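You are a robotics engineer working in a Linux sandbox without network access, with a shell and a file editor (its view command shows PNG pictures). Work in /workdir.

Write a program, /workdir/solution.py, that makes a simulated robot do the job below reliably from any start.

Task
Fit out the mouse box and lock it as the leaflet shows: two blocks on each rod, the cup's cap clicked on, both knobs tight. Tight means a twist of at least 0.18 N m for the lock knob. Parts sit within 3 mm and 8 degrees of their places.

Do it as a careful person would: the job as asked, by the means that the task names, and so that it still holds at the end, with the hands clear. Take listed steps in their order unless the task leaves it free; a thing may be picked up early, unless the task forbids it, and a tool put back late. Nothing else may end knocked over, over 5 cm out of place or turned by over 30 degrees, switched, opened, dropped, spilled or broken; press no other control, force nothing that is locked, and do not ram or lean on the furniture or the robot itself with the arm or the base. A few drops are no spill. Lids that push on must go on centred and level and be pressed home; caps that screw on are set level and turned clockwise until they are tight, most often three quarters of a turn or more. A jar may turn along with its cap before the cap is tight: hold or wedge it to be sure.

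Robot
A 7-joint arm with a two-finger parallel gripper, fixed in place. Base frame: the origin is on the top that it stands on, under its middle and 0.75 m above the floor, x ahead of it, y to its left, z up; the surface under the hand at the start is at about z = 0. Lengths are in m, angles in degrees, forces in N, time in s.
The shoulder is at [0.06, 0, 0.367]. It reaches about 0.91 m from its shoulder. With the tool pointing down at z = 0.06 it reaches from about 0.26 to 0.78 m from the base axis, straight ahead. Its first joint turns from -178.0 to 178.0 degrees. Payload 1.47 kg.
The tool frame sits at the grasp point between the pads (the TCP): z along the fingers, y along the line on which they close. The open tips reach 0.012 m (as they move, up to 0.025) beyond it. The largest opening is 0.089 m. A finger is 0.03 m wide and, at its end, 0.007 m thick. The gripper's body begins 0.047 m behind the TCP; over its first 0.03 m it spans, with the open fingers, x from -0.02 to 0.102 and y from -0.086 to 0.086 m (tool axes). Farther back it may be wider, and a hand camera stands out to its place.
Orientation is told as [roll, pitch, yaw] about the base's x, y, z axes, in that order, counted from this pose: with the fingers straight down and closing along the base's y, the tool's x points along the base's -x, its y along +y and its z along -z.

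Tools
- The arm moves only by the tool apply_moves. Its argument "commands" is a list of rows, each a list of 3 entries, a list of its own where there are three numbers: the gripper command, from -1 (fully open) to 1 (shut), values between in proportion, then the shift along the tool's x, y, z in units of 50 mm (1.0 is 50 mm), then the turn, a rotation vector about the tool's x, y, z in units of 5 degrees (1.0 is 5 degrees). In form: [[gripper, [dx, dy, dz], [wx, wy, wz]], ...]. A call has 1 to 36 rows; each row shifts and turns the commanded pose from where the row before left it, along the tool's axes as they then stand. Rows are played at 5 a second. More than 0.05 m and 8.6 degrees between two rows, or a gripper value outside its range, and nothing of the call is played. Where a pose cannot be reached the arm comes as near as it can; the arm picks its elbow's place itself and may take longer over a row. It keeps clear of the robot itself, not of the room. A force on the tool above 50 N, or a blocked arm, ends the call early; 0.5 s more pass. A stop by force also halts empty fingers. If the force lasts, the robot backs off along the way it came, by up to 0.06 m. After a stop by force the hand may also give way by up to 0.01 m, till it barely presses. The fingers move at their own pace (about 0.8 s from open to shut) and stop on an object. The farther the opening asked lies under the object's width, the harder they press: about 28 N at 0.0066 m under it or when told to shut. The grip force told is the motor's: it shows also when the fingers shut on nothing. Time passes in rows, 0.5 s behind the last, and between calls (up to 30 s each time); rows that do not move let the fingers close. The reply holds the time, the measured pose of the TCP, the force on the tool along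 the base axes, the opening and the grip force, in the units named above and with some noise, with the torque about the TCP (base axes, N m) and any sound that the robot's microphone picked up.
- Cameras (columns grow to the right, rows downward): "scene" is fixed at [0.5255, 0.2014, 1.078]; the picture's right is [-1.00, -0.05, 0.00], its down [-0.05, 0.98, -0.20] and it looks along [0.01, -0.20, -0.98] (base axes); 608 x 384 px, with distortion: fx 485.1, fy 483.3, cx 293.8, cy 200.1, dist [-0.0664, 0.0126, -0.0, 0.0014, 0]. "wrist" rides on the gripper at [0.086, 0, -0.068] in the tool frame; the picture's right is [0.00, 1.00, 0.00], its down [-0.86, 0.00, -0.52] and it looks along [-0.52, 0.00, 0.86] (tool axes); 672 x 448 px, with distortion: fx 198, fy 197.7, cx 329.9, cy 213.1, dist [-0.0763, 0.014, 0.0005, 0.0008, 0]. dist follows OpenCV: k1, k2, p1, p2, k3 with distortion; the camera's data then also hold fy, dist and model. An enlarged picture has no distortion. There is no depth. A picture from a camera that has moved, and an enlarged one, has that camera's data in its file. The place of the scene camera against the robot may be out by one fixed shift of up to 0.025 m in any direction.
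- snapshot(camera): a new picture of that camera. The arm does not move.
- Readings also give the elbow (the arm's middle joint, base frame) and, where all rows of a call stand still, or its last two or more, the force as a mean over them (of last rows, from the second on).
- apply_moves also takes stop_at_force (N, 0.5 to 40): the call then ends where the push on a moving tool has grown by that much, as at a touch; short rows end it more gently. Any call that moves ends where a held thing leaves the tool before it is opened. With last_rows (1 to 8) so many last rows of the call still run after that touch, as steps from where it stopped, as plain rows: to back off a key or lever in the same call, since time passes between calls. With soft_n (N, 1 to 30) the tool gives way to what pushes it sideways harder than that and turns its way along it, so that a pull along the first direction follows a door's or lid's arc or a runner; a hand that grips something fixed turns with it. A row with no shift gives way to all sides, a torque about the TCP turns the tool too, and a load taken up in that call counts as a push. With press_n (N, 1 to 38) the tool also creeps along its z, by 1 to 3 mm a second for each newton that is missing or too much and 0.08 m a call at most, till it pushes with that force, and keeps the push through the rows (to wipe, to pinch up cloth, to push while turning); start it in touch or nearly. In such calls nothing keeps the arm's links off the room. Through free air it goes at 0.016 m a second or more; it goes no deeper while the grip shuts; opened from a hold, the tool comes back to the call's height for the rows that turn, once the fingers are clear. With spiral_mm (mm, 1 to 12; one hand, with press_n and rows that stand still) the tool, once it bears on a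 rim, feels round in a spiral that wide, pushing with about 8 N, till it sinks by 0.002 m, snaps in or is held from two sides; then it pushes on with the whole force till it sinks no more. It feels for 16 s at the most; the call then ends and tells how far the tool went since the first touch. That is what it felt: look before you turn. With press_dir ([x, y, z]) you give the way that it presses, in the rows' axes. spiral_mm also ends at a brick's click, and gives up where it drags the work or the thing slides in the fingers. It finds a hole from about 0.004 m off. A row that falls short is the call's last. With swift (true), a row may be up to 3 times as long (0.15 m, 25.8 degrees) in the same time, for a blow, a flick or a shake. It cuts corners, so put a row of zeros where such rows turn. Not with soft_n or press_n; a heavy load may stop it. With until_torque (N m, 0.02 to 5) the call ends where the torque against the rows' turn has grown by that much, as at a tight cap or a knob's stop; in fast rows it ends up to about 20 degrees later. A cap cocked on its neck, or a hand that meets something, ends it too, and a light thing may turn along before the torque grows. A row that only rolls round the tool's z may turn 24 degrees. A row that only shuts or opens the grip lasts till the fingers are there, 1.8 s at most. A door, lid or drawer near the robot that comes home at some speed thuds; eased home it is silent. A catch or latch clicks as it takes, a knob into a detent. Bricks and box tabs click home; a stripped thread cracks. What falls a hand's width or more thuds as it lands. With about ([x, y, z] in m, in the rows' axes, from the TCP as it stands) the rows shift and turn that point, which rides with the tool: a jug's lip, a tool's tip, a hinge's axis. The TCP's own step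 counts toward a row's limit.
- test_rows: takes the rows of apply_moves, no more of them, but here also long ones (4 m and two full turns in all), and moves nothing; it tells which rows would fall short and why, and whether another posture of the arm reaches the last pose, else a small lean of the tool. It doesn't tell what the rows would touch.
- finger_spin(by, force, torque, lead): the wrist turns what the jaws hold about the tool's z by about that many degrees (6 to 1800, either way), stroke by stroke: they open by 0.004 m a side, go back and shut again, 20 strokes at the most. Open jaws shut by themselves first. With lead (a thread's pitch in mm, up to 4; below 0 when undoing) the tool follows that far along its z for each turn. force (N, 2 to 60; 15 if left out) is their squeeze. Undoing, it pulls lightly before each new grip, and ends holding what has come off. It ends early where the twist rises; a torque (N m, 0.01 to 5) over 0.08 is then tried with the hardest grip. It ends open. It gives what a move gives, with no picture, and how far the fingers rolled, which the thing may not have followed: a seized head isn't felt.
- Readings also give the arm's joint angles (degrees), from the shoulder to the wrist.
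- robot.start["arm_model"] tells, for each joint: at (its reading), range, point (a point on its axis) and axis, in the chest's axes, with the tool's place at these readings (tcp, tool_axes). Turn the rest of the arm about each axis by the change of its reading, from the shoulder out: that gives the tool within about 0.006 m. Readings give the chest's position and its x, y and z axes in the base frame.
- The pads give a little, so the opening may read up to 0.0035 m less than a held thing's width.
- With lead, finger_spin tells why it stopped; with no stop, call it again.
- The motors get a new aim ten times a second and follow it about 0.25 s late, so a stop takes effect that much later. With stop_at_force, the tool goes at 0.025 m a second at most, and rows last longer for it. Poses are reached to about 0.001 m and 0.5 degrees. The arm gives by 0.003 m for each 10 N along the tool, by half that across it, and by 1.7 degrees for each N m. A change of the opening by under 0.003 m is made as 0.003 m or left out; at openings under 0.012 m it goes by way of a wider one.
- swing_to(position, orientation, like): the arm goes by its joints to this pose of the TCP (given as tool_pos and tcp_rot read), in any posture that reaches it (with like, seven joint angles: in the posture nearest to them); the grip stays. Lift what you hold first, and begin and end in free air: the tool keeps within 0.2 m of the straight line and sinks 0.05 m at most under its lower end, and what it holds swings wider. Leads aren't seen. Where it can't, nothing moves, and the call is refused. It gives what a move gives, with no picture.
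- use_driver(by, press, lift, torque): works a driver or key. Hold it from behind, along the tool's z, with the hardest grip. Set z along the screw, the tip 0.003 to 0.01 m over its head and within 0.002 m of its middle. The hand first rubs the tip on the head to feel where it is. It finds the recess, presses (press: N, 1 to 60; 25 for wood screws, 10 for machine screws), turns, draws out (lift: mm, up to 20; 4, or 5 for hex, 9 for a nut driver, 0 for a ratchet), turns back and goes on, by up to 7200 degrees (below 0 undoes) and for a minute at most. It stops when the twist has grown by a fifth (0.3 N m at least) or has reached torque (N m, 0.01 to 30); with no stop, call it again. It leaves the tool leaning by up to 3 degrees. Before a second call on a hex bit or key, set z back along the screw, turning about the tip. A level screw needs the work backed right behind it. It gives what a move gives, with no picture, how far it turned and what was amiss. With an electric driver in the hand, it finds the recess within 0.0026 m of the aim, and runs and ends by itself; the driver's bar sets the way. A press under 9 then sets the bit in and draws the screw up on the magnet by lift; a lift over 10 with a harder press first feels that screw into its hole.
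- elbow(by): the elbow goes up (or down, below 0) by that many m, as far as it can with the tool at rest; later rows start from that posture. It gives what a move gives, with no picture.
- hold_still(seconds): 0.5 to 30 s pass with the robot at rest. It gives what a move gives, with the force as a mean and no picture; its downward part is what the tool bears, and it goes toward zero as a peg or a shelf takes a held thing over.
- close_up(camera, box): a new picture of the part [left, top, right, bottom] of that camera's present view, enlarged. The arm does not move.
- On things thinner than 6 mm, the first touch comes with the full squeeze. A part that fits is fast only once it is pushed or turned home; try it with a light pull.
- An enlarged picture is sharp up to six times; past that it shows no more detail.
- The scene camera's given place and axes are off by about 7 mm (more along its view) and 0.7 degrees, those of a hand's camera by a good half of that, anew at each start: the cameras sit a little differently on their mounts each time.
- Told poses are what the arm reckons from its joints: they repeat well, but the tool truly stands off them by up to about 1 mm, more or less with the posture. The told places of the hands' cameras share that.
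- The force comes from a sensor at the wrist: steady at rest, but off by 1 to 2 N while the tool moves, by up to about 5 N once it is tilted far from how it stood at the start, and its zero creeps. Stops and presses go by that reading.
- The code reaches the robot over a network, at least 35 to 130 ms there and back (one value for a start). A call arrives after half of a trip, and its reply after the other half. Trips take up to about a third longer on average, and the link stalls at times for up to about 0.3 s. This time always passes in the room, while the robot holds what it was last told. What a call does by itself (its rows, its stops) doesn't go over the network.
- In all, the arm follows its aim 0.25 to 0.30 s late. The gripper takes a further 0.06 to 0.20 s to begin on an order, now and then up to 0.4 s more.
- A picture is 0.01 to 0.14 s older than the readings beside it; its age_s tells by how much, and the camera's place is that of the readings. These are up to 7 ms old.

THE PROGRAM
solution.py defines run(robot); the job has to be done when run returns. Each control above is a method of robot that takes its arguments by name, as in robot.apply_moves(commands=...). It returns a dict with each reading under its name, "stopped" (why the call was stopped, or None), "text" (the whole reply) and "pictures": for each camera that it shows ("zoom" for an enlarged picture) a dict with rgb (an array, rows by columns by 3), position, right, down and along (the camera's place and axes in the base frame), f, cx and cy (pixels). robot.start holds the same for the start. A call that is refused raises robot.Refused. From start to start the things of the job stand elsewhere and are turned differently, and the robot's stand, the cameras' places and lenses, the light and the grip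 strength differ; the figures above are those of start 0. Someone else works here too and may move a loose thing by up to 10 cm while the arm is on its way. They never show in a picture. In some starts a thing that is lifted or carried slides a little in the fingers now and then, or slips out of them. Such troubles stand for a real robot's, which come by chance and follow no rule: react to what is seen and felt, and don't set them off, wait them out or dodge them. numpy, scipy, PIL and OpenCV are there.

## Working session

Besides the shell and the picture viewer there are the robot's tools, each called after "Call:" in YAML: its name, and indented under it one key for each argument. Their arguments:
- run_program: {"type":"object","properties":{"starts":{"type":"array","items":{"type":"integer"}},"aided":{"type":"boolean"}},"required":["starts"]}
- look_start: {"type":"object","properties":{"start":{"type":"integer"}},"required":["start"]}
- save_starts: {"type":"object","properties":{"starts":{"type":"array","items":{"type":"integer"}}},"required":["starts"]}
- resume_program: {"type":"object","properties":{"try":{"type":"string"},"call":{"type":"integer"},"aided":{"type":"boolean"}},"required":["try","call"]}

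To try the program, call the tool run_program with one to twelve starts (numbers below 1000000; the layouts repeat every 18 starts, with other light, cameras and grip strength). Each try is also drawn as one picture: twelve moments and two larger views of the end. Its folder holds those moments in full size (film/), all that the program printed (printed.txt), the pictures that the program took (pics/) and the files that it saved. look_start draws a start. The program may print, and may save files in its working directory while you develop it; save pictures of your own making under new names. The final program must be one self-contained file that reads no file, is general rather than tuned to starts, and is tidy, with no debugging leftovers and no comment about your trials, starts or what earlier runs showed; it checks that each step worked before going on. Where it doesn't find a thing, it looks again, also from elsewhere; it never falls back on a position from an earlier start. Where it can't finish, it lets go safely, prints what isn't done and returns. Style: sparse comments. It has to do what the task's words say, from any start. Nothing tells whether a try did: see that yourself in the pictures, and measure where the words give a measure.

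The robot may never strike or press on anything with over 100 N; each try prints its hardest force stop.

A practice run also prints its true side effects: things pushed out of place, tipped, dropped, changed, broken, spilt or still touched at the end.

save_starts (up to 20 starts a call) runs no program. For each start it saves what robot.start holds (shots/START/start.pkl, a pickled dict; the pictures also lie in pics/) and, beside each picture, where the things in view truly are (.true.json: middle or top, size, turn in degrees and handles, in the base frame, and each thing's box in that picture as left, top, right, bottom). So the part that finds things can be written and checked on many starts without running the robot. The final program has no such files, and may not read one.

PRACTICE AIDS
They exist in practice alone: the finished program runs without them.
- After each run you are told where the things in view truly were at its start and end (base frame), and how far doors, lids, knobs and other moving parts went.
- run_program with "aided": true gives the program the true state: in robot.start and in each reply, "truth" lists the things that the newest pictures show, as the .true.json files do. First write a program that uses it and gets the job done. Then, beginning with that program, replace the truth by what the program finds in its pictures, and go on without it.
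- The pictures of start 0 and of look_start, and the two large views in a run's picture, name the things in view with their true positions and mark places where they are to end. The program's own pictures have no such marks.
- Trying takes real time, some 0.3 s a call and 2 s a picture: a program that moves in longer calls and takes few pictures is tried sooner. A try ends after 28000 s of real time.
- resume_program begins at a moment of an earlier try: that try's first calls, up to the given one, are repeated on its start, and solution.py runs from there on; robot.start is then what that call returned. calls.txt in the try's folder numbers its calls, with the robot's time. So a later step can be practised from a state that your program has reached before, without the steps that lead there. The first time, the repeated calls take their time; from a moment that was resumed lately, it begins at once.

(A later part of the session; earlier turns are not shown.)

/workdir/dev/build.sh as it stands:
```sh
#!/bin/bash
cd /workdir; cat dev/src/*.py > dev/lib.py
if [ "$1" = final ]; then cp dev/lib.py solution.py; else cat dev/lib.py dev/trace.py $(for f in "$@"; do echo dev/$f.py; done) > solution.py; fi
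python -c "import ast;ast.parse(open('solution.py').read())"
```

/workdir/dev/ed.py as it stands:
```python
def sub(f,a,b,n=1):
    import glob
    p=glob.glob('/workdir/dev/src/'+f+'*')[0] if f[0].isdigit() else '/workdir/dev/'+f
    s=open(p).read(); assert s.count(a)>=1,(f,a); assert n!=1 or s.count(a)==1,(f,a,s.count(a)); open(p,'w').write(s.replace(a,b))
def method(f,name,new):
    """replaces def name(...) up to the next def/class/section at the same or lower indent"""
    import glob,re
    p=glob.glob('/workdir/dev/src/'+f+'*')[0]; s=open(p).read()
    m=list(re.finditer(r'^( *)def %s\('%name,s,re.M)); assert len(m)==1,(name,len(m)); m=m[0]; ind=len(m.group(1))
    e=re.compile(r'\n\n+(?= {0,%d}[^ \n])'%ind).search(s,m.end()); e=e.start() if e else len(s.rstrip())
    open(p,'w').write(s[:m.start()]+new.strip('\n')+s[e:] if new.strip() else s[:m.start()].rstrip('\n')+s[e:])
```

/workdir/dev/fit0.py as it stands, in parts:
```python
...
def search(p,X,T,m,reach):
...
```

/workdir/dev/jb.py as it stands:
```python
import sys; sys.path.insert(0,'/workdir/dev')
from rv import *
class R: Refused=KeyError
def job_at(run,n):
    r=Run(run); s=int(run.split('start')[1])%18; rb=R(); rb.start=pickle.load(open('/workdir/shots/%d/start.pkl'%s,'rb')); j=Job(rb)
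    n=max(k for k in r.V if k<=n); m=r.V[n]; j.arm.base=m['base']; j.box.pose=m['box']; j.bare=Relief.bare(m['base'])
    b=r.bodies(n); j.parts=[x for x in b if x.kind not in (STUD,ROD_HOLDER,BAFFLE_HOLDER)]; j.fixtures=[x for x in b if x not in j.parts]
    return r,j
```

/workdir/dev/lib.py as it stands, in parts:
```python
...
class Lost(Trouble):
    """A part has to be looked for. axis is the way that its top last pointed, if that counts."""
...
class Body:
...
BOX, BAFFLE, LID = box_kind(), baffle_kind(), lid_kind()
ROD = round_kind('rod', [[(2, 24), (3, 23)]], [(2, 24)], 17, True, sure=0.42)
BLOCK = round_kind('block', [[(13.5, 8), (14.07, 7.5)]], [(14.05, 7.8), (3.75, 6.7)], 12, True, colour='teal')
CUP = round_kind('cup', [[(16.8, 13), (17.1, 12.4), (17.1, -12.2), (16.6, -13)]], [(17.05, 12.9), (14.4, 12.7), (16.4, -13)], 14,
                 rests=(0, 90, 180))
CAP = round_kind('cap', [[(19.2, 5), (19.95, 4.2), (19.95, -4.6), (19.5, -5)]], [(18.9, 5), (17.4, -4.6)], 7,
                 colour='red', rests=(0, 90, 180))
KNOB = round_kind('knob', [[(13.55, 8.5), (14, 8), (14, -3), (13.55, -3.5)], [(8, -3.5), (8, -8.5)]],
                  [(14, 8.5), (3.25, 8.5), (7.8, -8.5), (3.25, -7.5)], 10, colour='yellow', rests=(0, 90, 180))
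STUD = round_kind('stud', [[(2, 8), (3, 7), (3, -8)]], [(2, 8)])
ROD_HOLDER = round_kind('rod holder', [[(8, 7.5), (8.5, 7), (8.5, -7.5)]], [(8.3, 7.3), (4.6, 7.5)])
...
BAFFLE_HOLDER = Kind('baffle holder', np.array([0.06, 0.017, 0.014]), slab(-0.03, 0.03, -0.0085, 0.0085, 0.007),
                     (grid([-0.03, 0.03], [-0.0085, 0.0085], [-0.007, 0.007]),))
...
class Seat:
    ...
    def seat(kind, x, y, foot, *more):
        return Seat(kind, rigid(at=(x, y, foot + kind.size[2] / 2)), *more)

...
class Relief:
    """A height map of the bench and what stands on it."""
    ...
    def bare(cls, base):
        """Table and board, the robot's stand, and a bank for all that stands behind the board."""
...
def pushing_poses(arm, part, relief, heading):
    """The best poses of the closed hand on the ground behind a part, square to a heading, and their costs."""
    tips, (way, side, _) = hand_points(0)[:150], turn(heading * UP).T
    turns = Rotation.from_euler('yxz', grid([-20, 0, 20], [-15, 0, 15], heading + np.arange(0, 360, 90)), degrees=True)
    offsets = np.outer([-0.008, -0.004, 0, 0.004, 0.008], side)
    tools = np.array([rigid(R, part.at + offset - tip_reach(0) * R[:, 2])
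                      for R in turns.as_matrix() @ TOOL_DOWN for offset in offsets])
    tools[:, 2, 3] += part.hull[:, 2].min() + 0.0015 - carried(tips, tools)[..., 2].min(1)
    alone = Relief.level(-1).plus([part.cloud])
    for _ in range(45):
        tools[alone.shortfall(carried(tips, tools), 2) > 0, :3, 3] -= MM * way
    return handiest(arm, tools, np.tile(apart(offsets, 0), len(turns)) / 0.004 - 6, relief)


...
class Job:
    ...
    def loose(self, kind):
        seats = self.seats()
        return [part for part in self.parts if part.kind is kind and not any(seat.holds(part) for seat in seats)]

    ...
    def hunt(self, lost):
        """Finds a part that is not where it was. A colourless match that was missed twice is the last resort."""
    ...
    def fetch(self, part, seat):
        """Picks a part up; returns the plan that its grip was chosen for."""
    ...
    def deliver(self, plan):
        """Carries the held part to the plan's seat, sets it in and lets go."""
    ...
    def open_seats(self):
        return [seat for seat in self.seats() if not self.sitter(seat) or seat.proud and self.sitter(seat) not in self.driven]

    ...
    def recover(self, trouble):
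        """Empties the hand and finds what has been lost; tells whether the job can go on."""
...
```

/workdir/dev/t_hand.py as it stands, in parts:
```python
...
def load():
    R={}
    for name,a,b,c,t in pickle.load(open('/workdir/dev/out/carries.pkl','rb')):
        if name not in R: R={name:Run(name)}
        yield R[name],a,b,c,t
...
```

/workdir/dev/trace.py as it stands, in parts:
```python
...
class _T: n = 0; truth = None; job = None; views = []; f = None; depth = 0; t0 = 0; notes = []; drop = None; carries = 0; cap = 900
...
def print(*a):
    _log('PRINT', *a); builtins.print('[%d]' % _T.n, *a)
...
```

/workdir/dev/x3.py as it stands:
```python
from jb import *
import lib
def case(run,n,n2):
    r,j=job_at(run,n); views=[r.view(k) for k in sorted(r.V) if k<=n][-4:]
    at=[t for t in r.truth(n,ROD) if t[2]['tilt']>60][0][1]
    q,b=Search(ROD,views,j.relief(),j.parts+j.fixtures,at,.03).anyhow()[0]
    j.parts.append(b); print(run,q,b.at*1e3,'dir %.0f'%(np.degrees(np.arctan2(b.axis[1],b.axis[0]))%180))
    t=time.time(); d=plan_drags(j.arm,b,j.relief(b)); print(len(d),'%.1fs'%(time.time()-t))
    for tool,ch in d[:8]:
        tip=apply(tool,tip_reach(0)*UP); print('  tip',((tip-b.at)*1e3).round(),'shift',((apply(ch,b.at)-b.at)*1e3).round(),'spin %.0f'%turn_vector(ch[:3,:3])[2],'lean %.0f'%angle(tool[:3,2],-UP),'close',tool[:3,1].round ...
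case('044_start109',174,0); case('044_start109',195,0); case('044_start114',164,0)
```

```bash
cd /workdir; python - <<'E'
import glob,re,numpy as np
for f in sorted(glob.glob('runs/*/log.txt')):
    L=open(f).read().split('\n'); cur=None
    for l in L:
        m=re.search(r'drag (\w+) \[(.*?)\]',l)
        if m: cur=[m[1],np.fromstring(m[2],sep=' '),None]
        m=re.search(r'drag -> \[(.*?)\]',l)
        if m and cur: cur[2]=np.fromstring(m[1],sep=' ')
        m=re.search(r'hunt -> (\w+) \[(.*?)\]',l)
        if m and cur and cur[2] is not None:
            p=np.fromstring(m[2],sep=' '); print(f.split('/')[1],cur[0],cur[1].round(),'planned',(cur[2]-cur[1]).round()[:2],'got',(p-cur[1]).round()); cur=None
E
```

```text
018_start18 baffle [44. 42. 34.] planned [  6. -35.] got [ 1. -0.  0.]
018_start18 baffle [44. 42. 34.] planned [-12.   0.] got [-10.  -0.   0.]
018_start18 baffle [65. 42. 34.] planned [-36.   0.] got [-34.  -0.   0.]
018_start18 rod [-88. -73.  36.] planned [  6. -35.] got [-2. -0.  0.]
018_start18 rod [-90. -74.  37.] planned [  6. -36.] got [-51.  11. -12.]
018_start19 baffle [ 52. -14.  43.] planned [-18. -15.] got [-4. -1.  0.]
018_start19 baffle [-51.  42.  34.] planned [24.  0.] got [24.  0.  0.]
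018_start20 baffle [56. 20. 34.] planned [12.  0.] got [ 9.  1. -0.]
018_start20 baffle [65. 22. 34.] planned [-12.   0.] got [-10.   1.   0.]
018_start20 baffle [55. 22. 34.] planned [11. -4.] got [10. -2. -0.]
018_start20 baffle [66. 20. 34.] planned [-12.   0.] got [-10.   0.   0.]
018_start20 baffle [55. 20. 34.] planned [12.  0.] got [9. 0. 0.]
018_start20 baffle [64. 21. 34.] planned [12.  0.] got [12. -1. -0.]
018_start20 baffle [76. 20. 34.] planned [-12.   0.] got [-10.   0.   0.]
018_start20 baffle [66. 20. 34.] planned [-12.   0.] got [-7. -0.  0.]
018_start20 baffle [59. 20. 34.] planned [12.  0.] got [11.  0.  0.]
018_start20 baffle [71. 20. 34.] planned [-12.   0.] got [-9.  1.  0.]
018_start20 baffle [62. 21. 34.] planned [12.  0.] got [ 9.  1. -0.]
018_start20 baffle [71. 21. 34.] planned [-12.   0.] got [-8. -0.  0.]
018_start20 baffle [63. 21. 34.] planned [12.  0.] got [10.  0.  0.]
018_start20 rod [-80. -48.  36.] planned [60.  0.] got [13.  0. -0.]
018_start20 rod [-67. -48.  35.] planned [11.  4.] got [2. 2. 0.]
018_start20 rod [-65. -46.  36.] planned [22.  8.] got [13.  3. -2.]
018_start20 rod [-52. -44.  34.] planned [9. 8.] got [5. 4. 0.]
018_start20 rod [-47. -40.  34.] planned [12. 21.] got [ 6.  6. -2.]
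018_start20 rod [-41. -35.  32.] planned [9. 8.] got [6. 4. 2.]
018_start21 rod [ 10. -59.  34.] planned [18. 16.] got [-0. -1. -0.]
018_start21 rod [ 10. -60.  34.] planned [9. 8.] got [0. 1. 0.]
018_start21 rod [ 10. -59.  34.] planned [18. 15.] got [ 0. -0.  0.]
018_start21 rod [ 10. -59.  34.] planned [18. 15.] got [ 0. -0. -0.]
018_start21 rod [ 10. -59.  34.] planned [18. 15.] got [ 0. -0.  0.]
018_start21 rod [ 10. -59.  34.] planned [18. 15.] got [-0.  0.  0.]
018_start21 rod [ 10. -59.  34.] planned [18. 15.] got [0. 0. 0.]
018_start21 rod [ 10. -59.  34.] planned [18. 15.] got [-0.  0.  0.]
018_start21 rod [ 10. -59.  34.] planned [18. 15.] got [ 0.  0. -0.]
018_start21 rod [ 10. -59.  34.] planned [18. 15.] got [ 0. -1. -2.]
018_start21 rod [ 10. -60.  32.] planned [23.  8.] got [-1.  0. -0.]
018_start21 rod [ 10. -60.  31.] planned [12.  0.] got [2. 1. 2.]
018_start21 rod [ 12. -59.  34.] planned [18. 16.] got [0. 0. 0.]
018_start24 baffle [-62. 150.  29.] planned [ 24. -42.] got [125.   1.   2.]
018_start24 rod [-166.  147.   10.] planned [12.  0.] got [225.  -1.  -2.]
018_start27 baffle [56. 21. 41.] planned [  2. -12.] got [ 0. -0.  0.]
018_start27 baffle [56. 20. 41.] planned [  4. -24.] got [  6. -13.   1.]
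018_start27 baffle [62.  7. 42.] planned [ -2. -12.] got [ 0. -1.  0.]
018_start27 baffle [62.  6. 42.] planned [ -6. -10.] got [-1. -1.  0.]
018_start27 baffle [62.  5. 43.] planned [ -2. -12.] got [ 0. -0.  0.]
018_start27 baffle [62.  5. 43.] planned [ -6. -10.] got [-1. -2. -0.]
018_start27 baffle [61.  3. 42.] planned [ -2. -12.] got [ 0. -1.  0.]
018_start27 baffle [62.  2. 43.] planned [ -6. -10.] got [-0. -2. -0.]
018_start27 block [-50. -46.  45.] planned [23.  8.] got [2. 8. 1.]
019_start39 rod [-111.  -34.   31.] planned [-56.  20.] got [-44. -30.  -2.]
023_start42 baffle [-61.  35.  38.] planned [0. 0.] got [ 0.  0. -0.]
023_start42 baffle [-60.  35.  38.] planned [11.  4.] got [-0.  0. -2.]
023_start42 baffle [-61.  36.  37.] planned [12.  0.] got [-0.  0. -1.]
023_start42 baffle [-61.  36.  36.] planned [0. 0.] got [-0.  0. -3.]
023_start42 baffle [-61.  36.  33.] planned [0. 0.] got [-0. -0.  0.]
023_start42 baffle [-61.  36.  33.] planned [12.  0.] got [-0.  0.  0.]
023_start42 baffle [-62.  36.  33.] planned [  6. -10.] got [-0.  0.  0.]
023_start42 baffle [-62.  37.  33.] planned [24.  0.] got [0. 0. 0.]
023_start42 baffle [-62.  37.  33.] planned [24.  0.] got [-0.  0.  0.]
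023_start42 baffle [-62.  37.  33.] planned [  6. -10.] got [0. 0. 0.]
023_start42 rod [-62.  63.  34.] planned [0. 0.] got [-6. -0.  1.]
023_start42 rod [-68.  63.  35.] planned [-11.  -4.] got [ 3. -0. -1.]
023_start42 rod [-65.  63.  34.] planned [0. 0.] got [-42. -21.   4.]
023_start42 rod [-107.   42.   38.] planned [ 37. -31.] got [41. 22. -3.]
023_start42 rod [-66.  64.  35.] planned [-11.  -4.] got [-1. -0. -1.]
023_start42 rod [-67.  64.  34.] planned [0. 0.] got [-13.  -0.   0.]
023_start42 rod [-80.  63.  34.] planned [0. 0.] got [18.  0.  0.]
023_start42 rod [-62.  63.  34.] planned [0. 0.] got [-11.  -0.   0.]
023_start42 rod [-73.  63.  34.] planned [0. 0.] got [8. 0. 0.]
023_start42 rod [-65.  63.  34.] planned [0. 0.] got [-8. -0.  0.]
023_start42 rod [-73.  63.  34.] planned [0. 0.] got [9. 0. 0.]
023_start42 rod [-64.  63.  34.] planned [0. 0.] got [-5. -0. -1.]
023_start42 rod [-69.  63.  33.] planned [-11.  -4.] got [6. 0. 1.]
023_start42 rod [-62.  63.  34.] planned [0. 0.] got [-8. -0.  0.]
023_start42 rod [-70.  63.  34.] planned [0. 0.] got [-3.  0.  0.]
023_start42 rod [-73.  63.  34.] planned [0. 0.] got [ 4.  0. -0.]
023_start42 rod [-69.  63.  34.] planned [0. 0.] got [-13.  -0.   0.]
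023_start42 rod [-82.  63.  34.] planned [0. 0.] got [-0.  0.  0.]
023_start42 rod [-82.  63.  34.] planned [0. 0.] got [12.  0.  0.]
023_start42 rod [-70.  64.  34.] planned [0. 0.] got [ 8. -0.  0.]
023_start42 rod [-62.  63.  34.] planned [0. 0.] got [-11.  -0.   1.]
023_start44 baffle [62. 32. 46.] planned [-9.  8.] got [ 0.  0. -1.]
023_start44 baffle [62. 32. 45.] planned [-11.   4.] got [-0.  0. -1.]
023_start44 baffle [62. 32. 44.] planned [-11.   4.] got [-0.  0. -0.]
023_start44 baffle [62. 32. 44.] planned [-11.   4.] got [ 0.  0. -1.]
023_start44 baffle [62. 33. 43.] planned [-11.   4.] got [ 0.  0. -0.]
023_start44 baffle [62. 33. 43.] planned [-12. -21.] got [-0. -0. -2.]
023_start44 baffle [62. 32. 41.] planned [-9. -8.] got [-0.  0. -1.]
023_start44 baffle [62. 32. 40.] planned [-9. -8.] got [ 0. -0. -1.]
023_start44 baffle [62. 32. 39.] planned [-24.   0.] got [-0.  0. -0.]
023_start44 baffle [62. 33. 39.] planned [-24.   0.] got [ 0.  0. -0.]
023_start44 baffle [62. 33. 38.] planned [-24.   0.] got [-0.  0. -1.]
023_start44 baffle [62. 33. 37.] planned [-24.   0.] got [ 0.  0. -4.]
023_start44 baffle [62. 34. 33.] planned [ -6. -10.] got [0. 0. 0.]
023_start44 baffle [62. 34. 33.] planned [-12. -21.] got [-0.  0.  0.]
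023_start44 baffle [62. 34. 33.] planned [ -6. -10.] got [ 0.  0. -0.]
023_start44 baffle [62. 34. 33.] planned [ -6. -10.] got [-0.  0.  0.]
023_start44 baffle [62. 34. 33.] planned [ -6. -10.] got [0. 0. 0.]
023_start44 baffle [62. 34. 33.] planned [ -6. -10.] got [-0.  0.  0.]
023_start44 baffle [62. 34. 33.] planned [-12. -21.] got [ 0. -0. -0.]
023_start44 baffle [62. 34. 33.] planned [ -6. -10.] got [0. 0. 0.]
023_start44 baffle [62. 34. 33.] planned [ -6. -10.] got [-0.  0. -0.]
023_start44 block [-82. -17.  45.] planned [24. 42.] got [16. 16.  0.]
023_start45 baffle [68. 27. 60.] planned [  2. -12.] got [-1. -3.  0.]
023_start45 rod [-91. -19.  34.] planned [  6. -10.] got [ 1. -1.  0.]
023_start45 rod [-90. -20.  34.] planned [ 9. -8.] got [ 1. -1.  0.]
023_start45 rod [-89. -21.  34.] planned [ 9. -8.] got [ 2. -1.  0.]
023_start45 rod [-87. -22.  34.] planned [ 9. -8.] got [11. -6.  0.]
023_start45 rod [-76. -27.  34.] planned [-11.  -4.] got [-2.  0.  0.]
023_start45 rod [-78. -27.  34.] planned [ -6. -10.] got [ 1. -2.  0.]
023_start45 rod [-76. -29.  34.] planned [-11.  -4.] got [-4. -0.  0.]
023_start45 rod [-80. -29.  34.] planned [ 6. 10.] got [1. 3. 0.]
023_start45 rod [-79. -26.  34.] planned [9. 8.] got [8. 5. 0.]
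023_start45 rod [-71. -21.  34.] planned [-9. -8.] got [-2. -3. -0.]
023_start47 baffle [41. 42. 33.] planned [18. 15.] got [ 0.  0. -0.]
023_start47 baffle [41. 42. 33.] planned [18. 15.] got [ 1. -0.  0.]
023_start47 baffle [42. 42. 33.] planned [  6. -36.] got [ 2. -1. -0.]
023_start47 baffle [44. 42. 33.] planned [-12.   0.] got [-10.   1.   0.]
023_start47 rod [-216. -135.    5.] planned [23.  8.] got [133.  60.  23.]
023_start47 rod [-84. -74.  28.] planned [-37. -31.] got [-127.  -59.  -20.]
023_start47 rod [-86. -75.  31.] planned [-37. -31.] got [-126.  -59.  -23.]
023_start47 rod [-92. -74.  27.] planned [-37. -31.] got [-123.  -61.  -19.]
027_start47 baffle [41. 42. 33.] planned [18. 16.] got [1. 0. 0.]
027_start47 baffle [42. 42. 33.] planned [-11.  -4.] got [-6. -0. -0.]
031_start48 baffle [-67.  24.  39.] planned [ 37. -31.] got [ 0. -0. -0.]
031_start48 baffle [-67.  24.  39.] planned [ 9. -8.] got [-0.  0.  1.]
031_start48 baffle [-67.  25.  40.] planned [ 18. -15.] got [ 0. -0. -1.]
031_start48 baffle [-67.  24.  39.] planned [22. -8.] got [0. 0. 0.]
031_start48 baffle [-67.  24.  39.] planned [18. 16.] got [0. 0. 1.]
031_start48 baffle [-67.  25.  40.] planned [24.  0.] got [-0.  0. -0.]
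031_start50 baffle [-62.  33.  40.] planned [12.  0.] got [ 0.  0. -2.]
031_start50 baffle [-62.  34.  38.] planned [11.  4.] got [-1.  1. -5.]
031_start50 baffle [-62.  35.  33.] planned [12.  0.] got [-0. -0.  0.]
031_start50 baffle [-62.  34.  33.] planned [11. -4.] got [0. 0. 0.]
031_start50 baffle [-62.  34.  33.] planned [24.  0.] got [ 0. -0.  0.]
031_start50 baffle [-62.  34.  33.] planned [11. -4.] got [0. 0. 0.]
031_start50 baffle [-62.  34.  33.] planned [0. 0.] got [ 0. -0. -0.]
031_start50 baffle [-62.  34.  33.] planned [0. 0.] got [0. 0. 0.]
031_start51 rod [-52. -52.  32.] planned [ 2. 12.] got [-0.  2. -3.]
031_start51 rod [-52. -50.  30.] planned [-11.   4.] got [-10.   4.   3.]
031_start51 rod [-62. -47.  32.] planned [12.  0.] got [3. 2. 0.]
031_start51 rod [-59. -45.  32.] planned [12.  0.] got [ 8. -1.  0.]
031_start51 rod [-51. -45.  32.] planned [-11.   4.] got [-3.  1.  0.]
031_start54 rod [-116. -101.    8.] planned [-12.   0.] got [-0.  0.  0.]
031_start54 rod [-116. -101.    8.] planned [-48.   0.] got [-10.  -5.  -0.]
031_start54 rod [-126. -106.    8.] planned [-12.   0.] got [-2. -0.  0.]
031_start54 rod [-128. -106.    8.] planned [-37.  31.] got [-5. -1. -0.]
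031_start54 rod [-133. -108.    8.] planned [-24.  42.] got [-0. -1.  0.]
031_start54 rod [-133. -108.    8.] planned [-11.  -4.] got [-4. -0. -0.]
031_start54 rod [-137. -108.    8.] planned [-48.   0.] got [-14.  -3.   0.]
044_start109 rod [-207.  -70.    8.] planned [-4. 24.] got [-3.  4.  0.]
044_start109 rod [-210.  -66.    8.] planned [ 4. 24.] got [-0.  0.  0.]
044_start109 rod [-210.  -66.    8.] planned [-4. 24.] got [0. 0. 0.]
044_start109 rod [-210.  -66.    8.] planned [37. 31.] got [ 5. -8.  0.]
044_start109 rod [-205.  -74.    8.] planned [ 6. 35.] got [0. 0. 0.]
044_start114 rod [-102. -111.    8.] planned [48.  0.] got [3. 1. 0.]
044_start114 rod [-100. -110.    8.] planned [-11.   4.] got [-2. -1.  0.]
044_start114 rod [-102. -111.    8.] planned [24.  0.] got [12.  5.  0.]
044_start114 block [84. -4. 39.] planned [  2. -12.] got [  3. -10.   0.]
```

```bash
cd /workdir && python - <<'E'
import sys; sys.path.insert(0,'dev')
from ed import *
sub('50', "len(turns)) / 0.004 - 6, relief)", "len(turns)) / 0.004 - 12, relief)")
E
cat > dev/mkres.py <<'E'
import sys,pickle,numpy as np
run,n=sys.argv[1],int(sys.argv[2])
V={v['n']:v for v in pickle.load(open('/workdir/runs/%s/views.pkl'%run,'rb'))}; m=V[max(k for k in V if k<=n)]
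near=[(m['base'][:3,:3]@t['centre']+m['base'][:3,3]).tolist() for t in m['truth'] if t['name']=='bait rod' and 45<t['tilt']<135][0]
S=dict(base=m['base'].tolist(),mount=m['mount'].tolist(),box=m['box'].tolist(),parts=[(k,p.tolist()) for k,p,h in m['parts']],near=near)
open('/workdir/dev/res2.py','w').write('''

_S = %r
_T.cap = 330
def _work(self):
    K = {k.name: k for k in (BAFFLE, ROD, BLOCK, CUP, CAP, KNOB, LID, STUD, ROD_HOLDER, BAFFLE_HOLDER)}
    self.arm.base = np.array(_S['base']); self.arm.mount[:] = _S['mount']; self.box.pose = np.array(_S['box']); self.bare = Relief.bare(self.arm.base)
    b = [Body(K[k], np.array(p)) for k, p in _S['parts']]; self.surveyed = True
    self.fixtures = [x for x in b if x.kind in (STUD, ROD_HOLDER, BAFFLE_HOLDER)]; self.parts = [x for x in b if x not in self.fixtures]
    self.hunt(Lost('x', ROD, np.array(_S['near'])))
    rod = self.parts[-1]
    for _ in range(6):
        seats = [s for s in self.open_seats() if s.kind is ROD]
        if not any(p.tilt > 45 for p in self.loose(ROD)): print('RECOVERED'); return
        try: self.deliver(self.fetch(max(self.loose(ROD), key=lambda p: p.tilt), seats[0]))
        except self.faults as t:
            if not self.recover(t): return
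Job.work = _work
'''%S)
E
python dev/mkres.py 044_start109 174 && dev/build.sh res2 && cd dev && OMP_NUM_THREADS=1 python x3.py | tail -9
```

```text
236 8.7s
  tip [25. -8. -2.] shift [-60.   0.   0.] spin 0 lean 0 close [ 1. -0.  0.]
  tip [6. 0. 3.] shift [-12.   0.   0.] spin 36 lean 0 close [ 0.7 -0.7  0. ]
  tip [0. 0. 3.] shift [48.  0.  0.] spin 60 lean 0 close [ 0.9 -0.5  0. ]
  tip [0. 0. 3.] shift [-34.  12.   0.] spin 14 lean 0 close [ 0.7 -0.7  0. ]
  tip [25. -8. -2.] shift [-48.   0.   0.] spin 0 lean 0 close [ 1. -0.  0.]
  tip [6. 0. 3.] shift [-48.   0.   0.] spin 60 lean 0 close [ 0.9 -0.5  0. ]
  tip [0. 0. 3.] shift [-11.   4.   0.] spin 36 lean 0 close [ 0.5 -0.9  0. ]
  tip [0. 0. 3.] shift [-60.   0.   0.] spin -23 lean 0 close [ 0.9 -0.5  0. ]
```

Call:
resume_program:
  try: "044_start109"
  call: 174
  aided: true

```text
start 109: the program ran to its end; ended at 228 s after 0 calls; force stops 0; side effects: none; picture: runs/047_start109/film.png
truly, at the start (base frame, m): baffle middle [0.433, 0.454, 0.03], turned -135.0 degrees; bait rod middle [0.417, 0.12, 0.029], turned -135.0 degrees; bait block middle [0.359, 0.17, 0.013], turned -153.0 degrees; bait block middle [0.283, 0.269, 0.013], turned 38.0 degrees; baffle middle [0.345, 0.366, 0.03], turned -135.0 degrees; bait rod middle [0.378, 0.081, 0.029], turned -135.0 degrees; bait block middle [0.327, 0.122, 0.013], turned -135.0 degrees; bait block middle [0.3, 0.214, 0.013], turned 172.0 degrees; lure cup middle [0.238, 0.324, 0.018], turned -14.0 degrees; box lid middle [0.65, 0.509, 0.017], turned -45.0 degrees; lock knob middle [0.283, 0.078, 0.014], turned -135.0 degrees; lock knob middle [0.222, 0.089, 0.014], turned -77.0 degrees; vented cap middle [0.212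, 0.219, 0.01], turned -135.0 degrees; mouse box middle [0.495, 0.304, 0.051], turned -135.0 degrees; mouse box kit board middle [0.463, 0.336, 0.01], turned -135.0 degrees; leaflet middle [0.491, -0.032, 0.133], turned -135.0 degrees
truly, at the end (base frame, m): baffle middle [0.532, 0.359, 0.056], turned -135.0 degrees; bait block middle [0.359, 0.17, 0.013], turned -153.0 degrees; bait block middle [0.283, 0.269, 0.013], turned 38.0 degrees; baffle middle [0.44, 0.267, 0.056], turned -135.0 degrees; bait rod middle [0.398, 0.108, 0.008], turned -16.0 degrees; bait block middle [0.327, 0.122, 0.013], turned -135.0 degrees; bait block middle [0.3, 0.214, 0.013], turned 172.0 degrees; lure cup middle [0.238, 0.324, 0.018], turned -14.0 degrees; box lid middle [0.65, 0.509, 0.017], turned -45.0 degrees; lock knob middle [0.283, 0.078, 0.014], turned -135.0 degrees; lock knob middle [0.222, 0.089, 0.014], turned -77.0 degrees; vented cap middle [0.212, 0.219, 0.01], turned -135.0 degrees; leaflet middle [0.491, -0.032, 0.133], turned -135.0 degrees; mouse box middle [0.495, 0.304, 0.051], turned -135.0 degrees; mouse box kit board middle [0.463, 0.336, 0.01], turned -135.0 degrees; old toothbrush middle [0.191, -0.064, 0.008], turned -131.0 degrees
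truly, parts that move: blue cold water paddle turns from 0 (shut) to 20 (open) degrees: -0 at the start, -0 to -0 on the way, -0 at the end; red hot water paddle turns from 0 (shut) to 20 (open) degrees: -0 at the start, -0 to -0 on the way, -0 at the end; spray bottle trigger turns from 0 (shut) to 20 (open) degrees: -0 at the start, -0 to -0 on the way, -0 at the end
Traceback (most recent call last):
  File "solution.py", line 2232, in run
    try: _run(_Proxy(robot))
         ~~~~^^^^^^^^^^^^^^^
  File "solution.py", line 2155, in run
    job = Job(robot)
  File "solution.py", line 2227, in _new
    def _new(s, robot): _T.job = s; _init(s, robot)
                                    ~~~~~^^^^^^^^^^
  File "solution.py", line 1453, in __init__
    self.robot, self.arm = robot, Arm(robot)
                                  ~~~^^^^^^^
  File "solution.py", line 1042, in __init__
    self.lens = robot.start['pictures']['wrist']
                ~~~~~~~~~~~~~~~~~~~~~~~^^^^^^^^^
KeyError: 'wrist'

calls 0 pics 0 cpu 1 rss 109
```

Call:
resume_program:
  try: "044_start109"
  call: 173
  aided: true

```text
start 109: the program ran to its end; ended at 228 s after 0 calls; force stops 0; side effects: none; picture: runs/048_start109/film.png
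truly, at the start (base frame, m): baffle middle [0.433, 0.454, 0.03], turned -135.0 degrees; bait rod middle [0.417, 0.12, 0.029], turned -135.0 degrees; bait block middle [0.359, 0.17, 0.013], turned -153.0 degrees; bait block middle [0.283, 0.269, 0.013], turned 38.0 degrees; baffle middle [0.345, 0.366, 0.03], turned -135.0 degrees; bait rod middle [0.378, 0.081, 0.029], turned -135.0 degrees; bait block middle [0.327, 0.122, 0.013], turned -135.0 degrees; bait block middle [0.3, 0.214, 0.013], turned 172.0 degrees; lure cup middle [0.238, 0.324, 0.018], turned -14.0 degrees; box lid middle [0.65, 0.509, 0.017], turned -45.0 degrees; lock knob middle [0.283, 0.078, 0.014], turned -135.0 degrees; lock knob middle [0.222, 0.089, 0.014], turned -77.0 degrees; vented cap middle [0.212, 0.219, 0.01], turned -135.0 degrees; mouse box middle [0.495, 0.304, 0.051], turned -135.0 degrees; mouse box kit board middle [0.463, 0.336, 0.01], turned -135.0 degrees; leaflet middle [0.491, -0.032, 0.133], turned -135.0 degrees
truly, at the end (base frame, m): baffle middle [0.532, 0.359, 0.056], turned -135.0 degrees; bait block middle [0.359, 0.17, 0.013], turned -153.0 degrees; bait block middle [0.283, 0.269, 0.013], turned 38.0 degrees; baffle middle [0.44, 0.267, 0.056], turned -135.0 degrees; bait rod middle [0.398, 0.108, 0.008], turned -16.0 degrees; bait block middle [0.327, 0.122, 0.013], turned -135.0 degrees; bait block middle [0.3, 0.214, 0.013], turned 172.0 degrees; lure cup middle [0.238, 0.324, 0.018], turned -14.0 degrees; box lid middle [0.65, 0.509, 0.017], turned -45.0 degrees; lock knob middle [0.283, 0.078, 0.014], turned -135.0 degrees; lock knob middle [0.222, 0.089, 0.014], turned -77.0 degrees; vented cap middle [0.212, 0.219, 0.01], turned -135.0 degrees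; leaflet middle [0.491, -0.032, 0.133], turned -135.0 degrees; mouse box middle [0.495, 0.304, 0.051], turned -135.0 degrees; mouse box kit board middle [0.463, 0.336, 0.01], turned -135.0 degrees; old toothbrush middle [0.191, -0.064, 0.008], turned -131.0 degrees
truly, parts that move: blue cold water paddle turns from 0 (shut) to 20 (open) degrees: -0 at the start, -0 to -0 on the way, -0 at the end; red hot water paddle turns from 0 (shut) to 20 (open) degrees: -0 at the start, -0 to -0 on the way, -0 at the end; spray bottle trigger turns from 0 (shut) to 20 (open) degrees: -0 at the start, -0 to -0 on the way, -0 at the end
Traceback (most recent call last):
  File "solution.py", line 2232, in run
    try: _run(_Proxy(robot))
         ~~~~^^^^^^^^^^^^^^^
  File "solution.py", line 2155, in run
    job = Job(robot)
  File "solution.py", line 2227, in _new
    def _new(s, robot): _T.job = s; _init(s, robot)
                                    ~~~~~^^^^^^^^^^
  File "solution.py", line 1453, in __init__
    self.robot, self.arm = robot, Arm(robot)
                                  ~~~^^^^^^^
  File "solution.py", line 1042, in __init__
    self.lens = robot.start['pictures']['wrist']
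                ~~~~~~~~~~~~~~~~~~~~~~~^^^^^^^^^
KeyError: 'wrist'

calls 0 pics 0 cpu 1 rss 109
```

```bash
cd /workdir; grep -v -E "look ->|best ->" runs/048_start109/log.txt | grep -v "^ *[0-9]* *[0-9]*    \. " | cut -c1-170 | head -70;  awk '/drag rod/{f=1} f{print} /drag ->/{f=0}' runs/048_start109/log.txt | cut -c1-200; sed -n 160,165p runs/044_start114/calls.txt
```

```text
  0    1  Traceback (most recent call last):
  File "solution.py", line 2232, in run
    try: _run(_Proxy(robot))
         ~~~~^^^^^^^^^^^^^^^
  File "solution.py", line 2155, in run
    job = Job(robot)
  File "solution.py", line 2227, in _new
    def _new(s, robot): _T.job = s; _init(s, robot)
                                    ~~~~~^^^^^^^^^^
  File "solution.py", line 1453, in __init__
    self.robot, self.arm = robot, Arm(robot)
                                  ~~~^^^^^^^
  File "solution.py", line 1042, in __init__
    self.lens = robot.start['pictures']['wrist']
                ~~~~~~~~~~~~~~~~~~~~~~~^^^^^^^^^
KeyError: 'wrist'

160 223.7 s apply_moves
161 223.8 s close_up
162 223.9 s test_rows
163 229.9 s apply_moves
164 230.0 s close_up
165 245.3 s test_rows
```

```bash
cd /workdir && sed -n 1,32p dev/src/40_arm.py; grep -n "self.lens" dev/src/*.py; cat runs/044_start109/pics/000_wrist.json; cat dev/pic.py; cat dev/res.py | head -20
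```

```text
# ---------------------------------------------------------------- the arm

class Arm:
    """The robot's controls in the bench frame. Every move starts from the measured pose."""

    def __init__(self, robot):
        self.robot, self.reading = robot, robot.start
        self.base, self.mount = np.eye(4), np.eye(4)
        self.opening, self.clicked = FULL_GAP, False
        self.lens = robot.start['pictures']['wrist']
        self.camera = inverse(self.tool) @ View(self.lens, self.base).pose
        model = robot.start['arm_model']
        _, shoulder, _, elbow, _, wrist, _ = np.array(model['point'])
        z, hand = np.array(model['axis'][6]), model['tcp'] - wrist
        self.shoulder = shoulder + robot.start['chest position']
        self.upper_arm, self.forearm = np.linalg.norm([elbow - shoulder, wrist - elbow], axis=1)
        self.hand_length, self.hand_offset = abs(hand @ z), np.linalg.norm(across(hand, z))

    @property
    def tool(self):
        R = Rotation.from_euler('xyz', self.reading['tcp_rot'], degrees=True).as_matrix() @ TOOL_DOWN
        return self.base @ rigid(R, self.reading['tool_pos'])

    @property
    def gap(self):
        return self.reading['finger_gap']

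    @property
    def flipped(self):
        """Whether the wrist has turned over, which takes the arm out of the postures that are planned with."""
        return abs(self.reading['joint angles'][4]) > 95
dev/src/40_arm.py:11:        self.lens = robot.start['pictures']['wrist']
dev/src/40_arm.py:12:        self.camera = inverse(self.tool) @ View(self.lens, self.base).pose
dev/src/40_arm.py:162:        height, width = self.lens['rgb'].shape[:2]
dev/src/40_arm.py:168:            bend = np.polyval([self.lens['dist'][1], self.lens['dist'][0], 1], slope @ slope)
dev/src/40_arm.py:169:            reach = half * self.lens['f'] / depth * np.sqrt(1 + slope @ slope)
dev/src/40_arm.py:171:            centre = np.clip(slope * bend * self.lens['f'] + [self.lens['cx'], self.lens['cy']], size, box[2:] - size)
{"position": [0.1705, 0.2657, 0.3929], "right": [-0.0001, 1.0, 0.0008], "down": [0.8554, -0.0003, 0.518], "along": [0.518, 0.0008, -0.8554], "f": 198.0, "cx": 329.9, "cy": 213.1, "fy": 197.7, "dist": [-0.0763, 0.014, 0.0005, 0.0008, 0], "model": "radial", "age_s": 0.109}import json,cv2,numpy as np
def load(path):
    path=path[:-4] if path.endswith('.png') else path
    d=json.load(open(path+'.json'))
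    for k in ('position','right','down','along','dist'):
        if k in d: d[k]=np.array(d[k])
    d['rgb']=cv2.imread(path+'.png')[:,:,::-1].copy()
    return d


# ======== resume harness (development only)
def _restore(robot, run, n):
    V = {v['n']: v for v in pickle.load(open('/workdir/runs/%s/views.pkl' % run, 'rb'))}; m = V[max(k for k in V if k <= n)]
    p = _Proxy(robot); p.start = pickle.load(open('/workdir/shots/%s/start.pkl' % run.split('start')[1], 'rb')); j = Job(p); _T.f = open('log.txt', 'w')
    j.arm.base = m['base']; j.arm.mount[:] = m['mount']; j.box.pose = m['box']; j.bare = Relief.bare(m['base']); j.surveyed = True
    K = {k.name: k for k in (BAFFLE, ROD, BLOCK, CUP, CAP, KNOB, LID, STUD, ROD_HOLDER, BAFFLE_HOLDER)}
    b = [Body(K[k], q.copy()) for k, q, h in m['parts'] if not h]
    j.parts = [x for x in b if x.kind not in (STUD, ROD_HOLDER, BAFFLE_HOLDER)]; j.fixtures = [x for x in b if x not in j.parts]
    j.arm.reading = p.hold_still(seconds=0.5); j.arm.opening = j.arm.gap
    return j
def _true(j, name, near):
    t = j.robot._r.snapshot(camera='wrist')['truth']; t = t['things'] if isinstance(t, dict) else t
    c = [(apply(j.arm.base, x['centre']), x) for x in t if x['name'] == name]
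    return min(c, key=lambda c: apart(c[0], near)) if c else (near, {})
```

```bash
cd /workdir && python - <<'E'
s=open('dev/mkres.py').read()
s=s.replace("near=near)","near=near,run=run)")
s=s.replace("Job.work = _work\n","""Job.work = _work
_init2 = Job.__init__
def _new2(s, robot):
    import json
    robot.start = pickle.load(open('/workdir/shots/%%d/start.pkl' %% (int(_S['run'].split('start')[1]) %% 18), 'rb'))
    _init2(s, robot)
    d = json.load(open('/workdir/runs/%%s/pics/000_wrist.json' %% _S['run']))
    s.arm.lens.update({k: d[k] for k in ('f', 'cx', 'cy', 'fy', 'dist')})
    s.arm.reading = robot.hold_still(seconds=0.5); s.arm.opening = s.arm.gap
Job.__init__ = _new2
""")
open('dev/mkres.py','w').write(s)
E
python dev/mkres.py 044_start109 174 && dev/build.sh res2 && cd /tmp && python - <<'E'
import sys,pickle; sys.path.insert(0,'/workdir')
import solution
class F:
    Refused=KeyError; start={}
    def hold_still(s,**k):
        r=pickle.load(open('/workdir/shots/1/start.pkl','rb')); r.setdefault('text',''); return r
solution.run(F())
E
```

```text
or body in self.sightings(lost, aslant):
                ~~~~~~~~~~~~~~^^^^^^^^^^^^^^
  File "/workdir/solution.py", line 1723, in sightings
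    top = self.view(centre, np.clip(2.1 * radius, 0.2, 0.36), radius + 0.01, direction)
  File "/workdir/solution.py", line 1548, in view
    if arm.reaches(self.route(goal)):
       ~~~~~~~~~~~^^^^^^^^^^^^^^^^^^
  File "/workdir/solution.py", line 1140, in reaches
    return 'would fall short' not in self.robot.test_rows(commands=self.rows(poses, self.tool))
                                     ^^^^^^^^^^^^^^^^^^^^
  File "/workdir/solution.py", line 2174, in __getattr__
    fn = getattr(s._r, n)
AttributeError: 'F' object has no attribute 'test_rows'

calls 1 pics 0 cpu 1 rss 147
```

Call:
resume_program:
  try: "044_start109"
  call: 173
  aided: true

```text
start 109: the program ran to its end; ended at 342 s after 68 calls; force stops 0; side effects: none; picture: runs/049_start109/film.png
truly, at the start (base frame, m): baffle middle [0.433, 0.454, 0.03], turned -135.0 degrees; bait rod middle [0.417, 0.12, 0.029], turned -135.0 degrees; bait block middle [0.359, 0.17, 0.013], turned -153.0 degrees; bait block middle [0.283, 0.269, 0.013], turned 38.0 degrees; baffle middle [0.345, 0.366, 0.03], turned -135.0 degrees; bait rod middle [0.378, 0.081, 0.029], turned -135.0 degrees; bait block middle [0.327, 0.122, 0.013], turned -135.0 degrees; bait block middle [0.3, 0.214, 0.013], turned 172.0 degrees; lure cup middle [0.238, 0.324, 0.018], turned -14.0 degrees; box lid middle [0.65, 0.509, 0.017], turned -45.0 degrees; lock knob middle [0.283, 0.078, 0.014], turned -135.0 degrees; lock knob middle [0.222, 0.089, 0.014], turned -77.0 degrees; vented cap middle [0.212, 0.219, 0.01], turned -135.0 degrees; mouse box middle [0.495, 0.304, 0.051], turned -135.0 degrees; mouse box kit board middle [0.463, 0.336, 0.01], turned -135.0 degrees; leaflet middle [0.491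, -0.032, 0.133], turned -135.0 degrees
truly, at the end (base frame, m): baffle middle [0.532, 0.359, 0.056], turned -135.0 degrees; bait rod middle [0.562, 0.329, 0.055], turned -122.0 degrees; bait block middle [0.359, 0.17, 0.013], turned -153.0 degrees; bait block middle [0.283, 0.269, 0.013], turned 38.0 degrees; baffle middle [0.44, 0.267, 0.056], turned -135.0 degrees; bait rod middle [0.47, 0.237, 0.055], turned 51.0 degrees; bait block middle [0.327, 0.122, 0.013], turned -135.0 degrees; bait block middle [0.3, 0.214, 0.013], turned 172.0 degrees; lure cup middle [0.238, 0.324, 0.018], turned -14.0 degrees; box lid middle [0.65, 0.509, 0.017], turned -45.0 degrees; lock knob middle [0.283, 0.078, 0.014], turned -135.0 degrees; lock knob middle [0.222, 0.089, 0.014], turned -77.0 degrees; vented cap middle [0.212, 0.219, 0.01], turned -135.0 degrees; mouse box middle [0.495, 0.304, 0.051], turned -135.0 degrees; mouse box kit board middle [0.463, 0.336, 0.01], turned -135.0 degrees; leaflet middle [0.491, -0.032, 0.133], turned -135.0 degrees
[22] the rod could not be gripped where it lay
[66] RECOVERED
[68] Not done: block, block, block, block, cup, cap, lid, knob, knob
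calls 68 pics 15 cpu 27 rss 675
```

```bash
cd /workdir; grep -v -E "look ->|best ->| \. " runs/049_start109/log.txt | cut -c1-170 | head -60;  awk '/drag rod/{f=1} f{print} /drag ->/{f=0}' runs/049_start109/log.txt | cut -c1-200
```

```text
  1    0  hunt ('rod', array([-206.6,  -70.1,    7.4]))
  4    2   inspect ('rod', array([-189.6,  -74.4,   29.9]), 0.045)
 13    5   inspect -> 0.80 rod [-206.8  -71.5    8. ] tilt 90.0 err [-0.2 -1.4  0.6] tilt 90
 13    5   note -> rod [-206.8  -71.5    8. ] tilt 90.0 err [-0.2 -1.4  0.6] tilt 90
 13    5  hunt -> rod [-206.8  -71.5    8. ] tilt 90.0 err [-0.2 -1.4  0.6] tilt 90
 13    5  fetch rod [-206.8  -71.5    8. ] tilt 90.0 err [-0.2 -1.4  0.6] tilt 90
 13    8   drag rod [-206.8  -71.5    8. ] tilt 90.0 err [-0.2 -1.4  0.6] tilt 90
 22   16   drag -> [-210.9  -47.9    8. ]
 22   16  PRINT the rod could not be gripped where it lay
 22   16  hunt ('rod', array([-210.9,  -47.9,    8. ]))
 25   17   inspect ('rod', array([-189.9,  -70. ,   29.9]), 0.045)
 34   21   inspect -> 0.55 rod [-220.8  -51.9    8. ] tilt 90.0 err [-0.1 -0.3  0.6] tilt 90
 34   21   inspect ('rod', array([-220.8,  -51.9,    8. ]), 0.025)
 43   24   inspect -> 0.71 rod [-221.6  -51.1    8. ] tilt 90.0 err [-0.8  0.6  0.6] tilt 90
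 43   24   note -> rod [-221.6  -51.1    8. ] tilt 90.0 err [-0.8  0.6  0.6] tilt 90
 43   24  hunt -> rod [-221.6  -51.1    8. ] tilt 90.0 err [-0.8  0.6  0.6] tilt 90
 43   24  fetch rod [-221.6  -51.1    8. ] tilt 90.0 err [-0.8  0.6  0.6] tilt 90
 44   26   reachable -> cost 12.0 to [-64.8 -30.6  55. ] w 6 in hand [-0.   0.  37.3] lean 50 open 18/18
 51   26   look_in_hand -> True 0.93 hand [-0.7 -0.6 36.7] axis [36.8 -1.3 43.9] rod [-221.   -51.2    8. ] tilt 90.0 err [-0.3  0.5  0.6] tilt 90
 52   26  deliver rod
 55   27   look_in_hand -> True 0.68 hand [-1.4 -1.8 36.1] axis [36.8 -1.3 43.9] rod [-64.6 -29.3  90. ] tilt 0.2 err [-0.1  0.6  1.6] tilt 1
 55   27   track_box -> [ 0.2  0.5 -0.3] 0.09 q 0.70
 55   27   mouth -> [0. 0. 0.]
 55   27   set_down [-40.5 -31.2  81.5]
 59   27   set_down -> True off [0.7 0.3 1. ]
 61   27   confirm rod [-64.  -29.4  55.7] tilt 0.1 err [  0.4   0.5 -32.7] tilt 1
 63   27    track_box -> [ 0.5  0.  -0.3] -0.01 q 0.67
 63   27    refit -> 0.77 rod [-65.5 -30.1  54.8] tilt 0.1 err [-1.1 -0.3  0.4] tilt 0
 66   27    track_box -> [-0.4 -0.4  0.1] -0.05 q 0.73
 66   27    refit -> 0.51 rod [-65.6 -30.2  55.1] tilt 0.2 err [-1.1 -0.3  0.7] tilt 0
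 66   27  PRINT RECOVERED
 68   27  PRINT Not done: block, block, block, block, cup, cap, lid, knob, knob
 13    8   drag rod [-206.8  -71.5    8. ] tilt 90.0 err [-0.2 -1.4  0.6] tilt 90
 15   16    . apply 11  [-206.5  -97.7   91. ] F [0.1, 0.3, -0.2] gap 0.0 J [-8, 14, 19, 150, -14, 18, -122] el 0.64 
 16   16    . apply 3  [-205.8  -97.6   42.6] F [0.2, 0.0, -0.3] gap 0.0 J [-2, 24, 11, 147, -27, 11, -111] el 0.61 
 17   16    . apply 1  [-206.7  -98.1   42.5] F [0.1, -0.2, -0.3] gap 0.0 J [-3, 24, 12, 147, -26, 11, -112] el 0.61 
 18   16    . apply 1  [-206.1  -98.1   42.6] F [0.1, 0.1, -0.3] gap 0.0 J [-3, 24, 11, 147, -27, 10, -111] el 0.61 
 19   16    . apply 12 {'stop_at_force': 3} [-205.5  -98.1   28.7] F [-0.1, 0.1, 0.4] gap 0.0 J [0, 27, 8, 146, -28, 8, -109] el 0.60 ["stopped in row 9: the force on the tool changed by as much as wa
 20   16    . apply 3 {'press_n': 3.5} [-205.5  -98.1   28.7] F [-0.8, -0.2, 3.3] gap 0.0 J [0, 27, 8, 146, -28, 8, -109] el 0.60 ['mean force: [-0.93, -0.19, 3.66]']
 21   16    . apply 8 {'press_n': 3.5, 'stop_at_force': 12} [-209.9  -73.8   28.6] F [1.3, -1.2, 3.3] gap 0.0 J [4, 26, 7, 149, -30, 6, -105] el 0.61 
 22   16    . apply 4  [-210.1  -75.1   96.7] F [0.1, -0.1, -0.3] gap 0.0 J [-11, 11, 25, 153, -14, 18, -118] el 0.65 
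 22   16   drag -> [-210.9  -47.9    8. ]
```

```bash
cd /workdir && cat > dev/drop5.py <<'E'

_DROP = dict(rod=1.0)
_T.cap = 330
_open2 = Job.open_seats
Job.open_seats = lambda s: [seat for seat in _open2(s) if seat.kind is ROD]
_inj0 = _inject
def _inject(fn, n, k):
    if 'go' in [f.name for f in traceback.extract_stack()[-6:]] and _T.job.held:
        _T.drop = min(0.98, (_T.rng.integers(1, 9) + 0.1) / len(k['commands']))
    else: return fn(**k)
    return _inj0(fn, n, k)
E
dev/build.sh drop drop5
```

```text
(no output)
```

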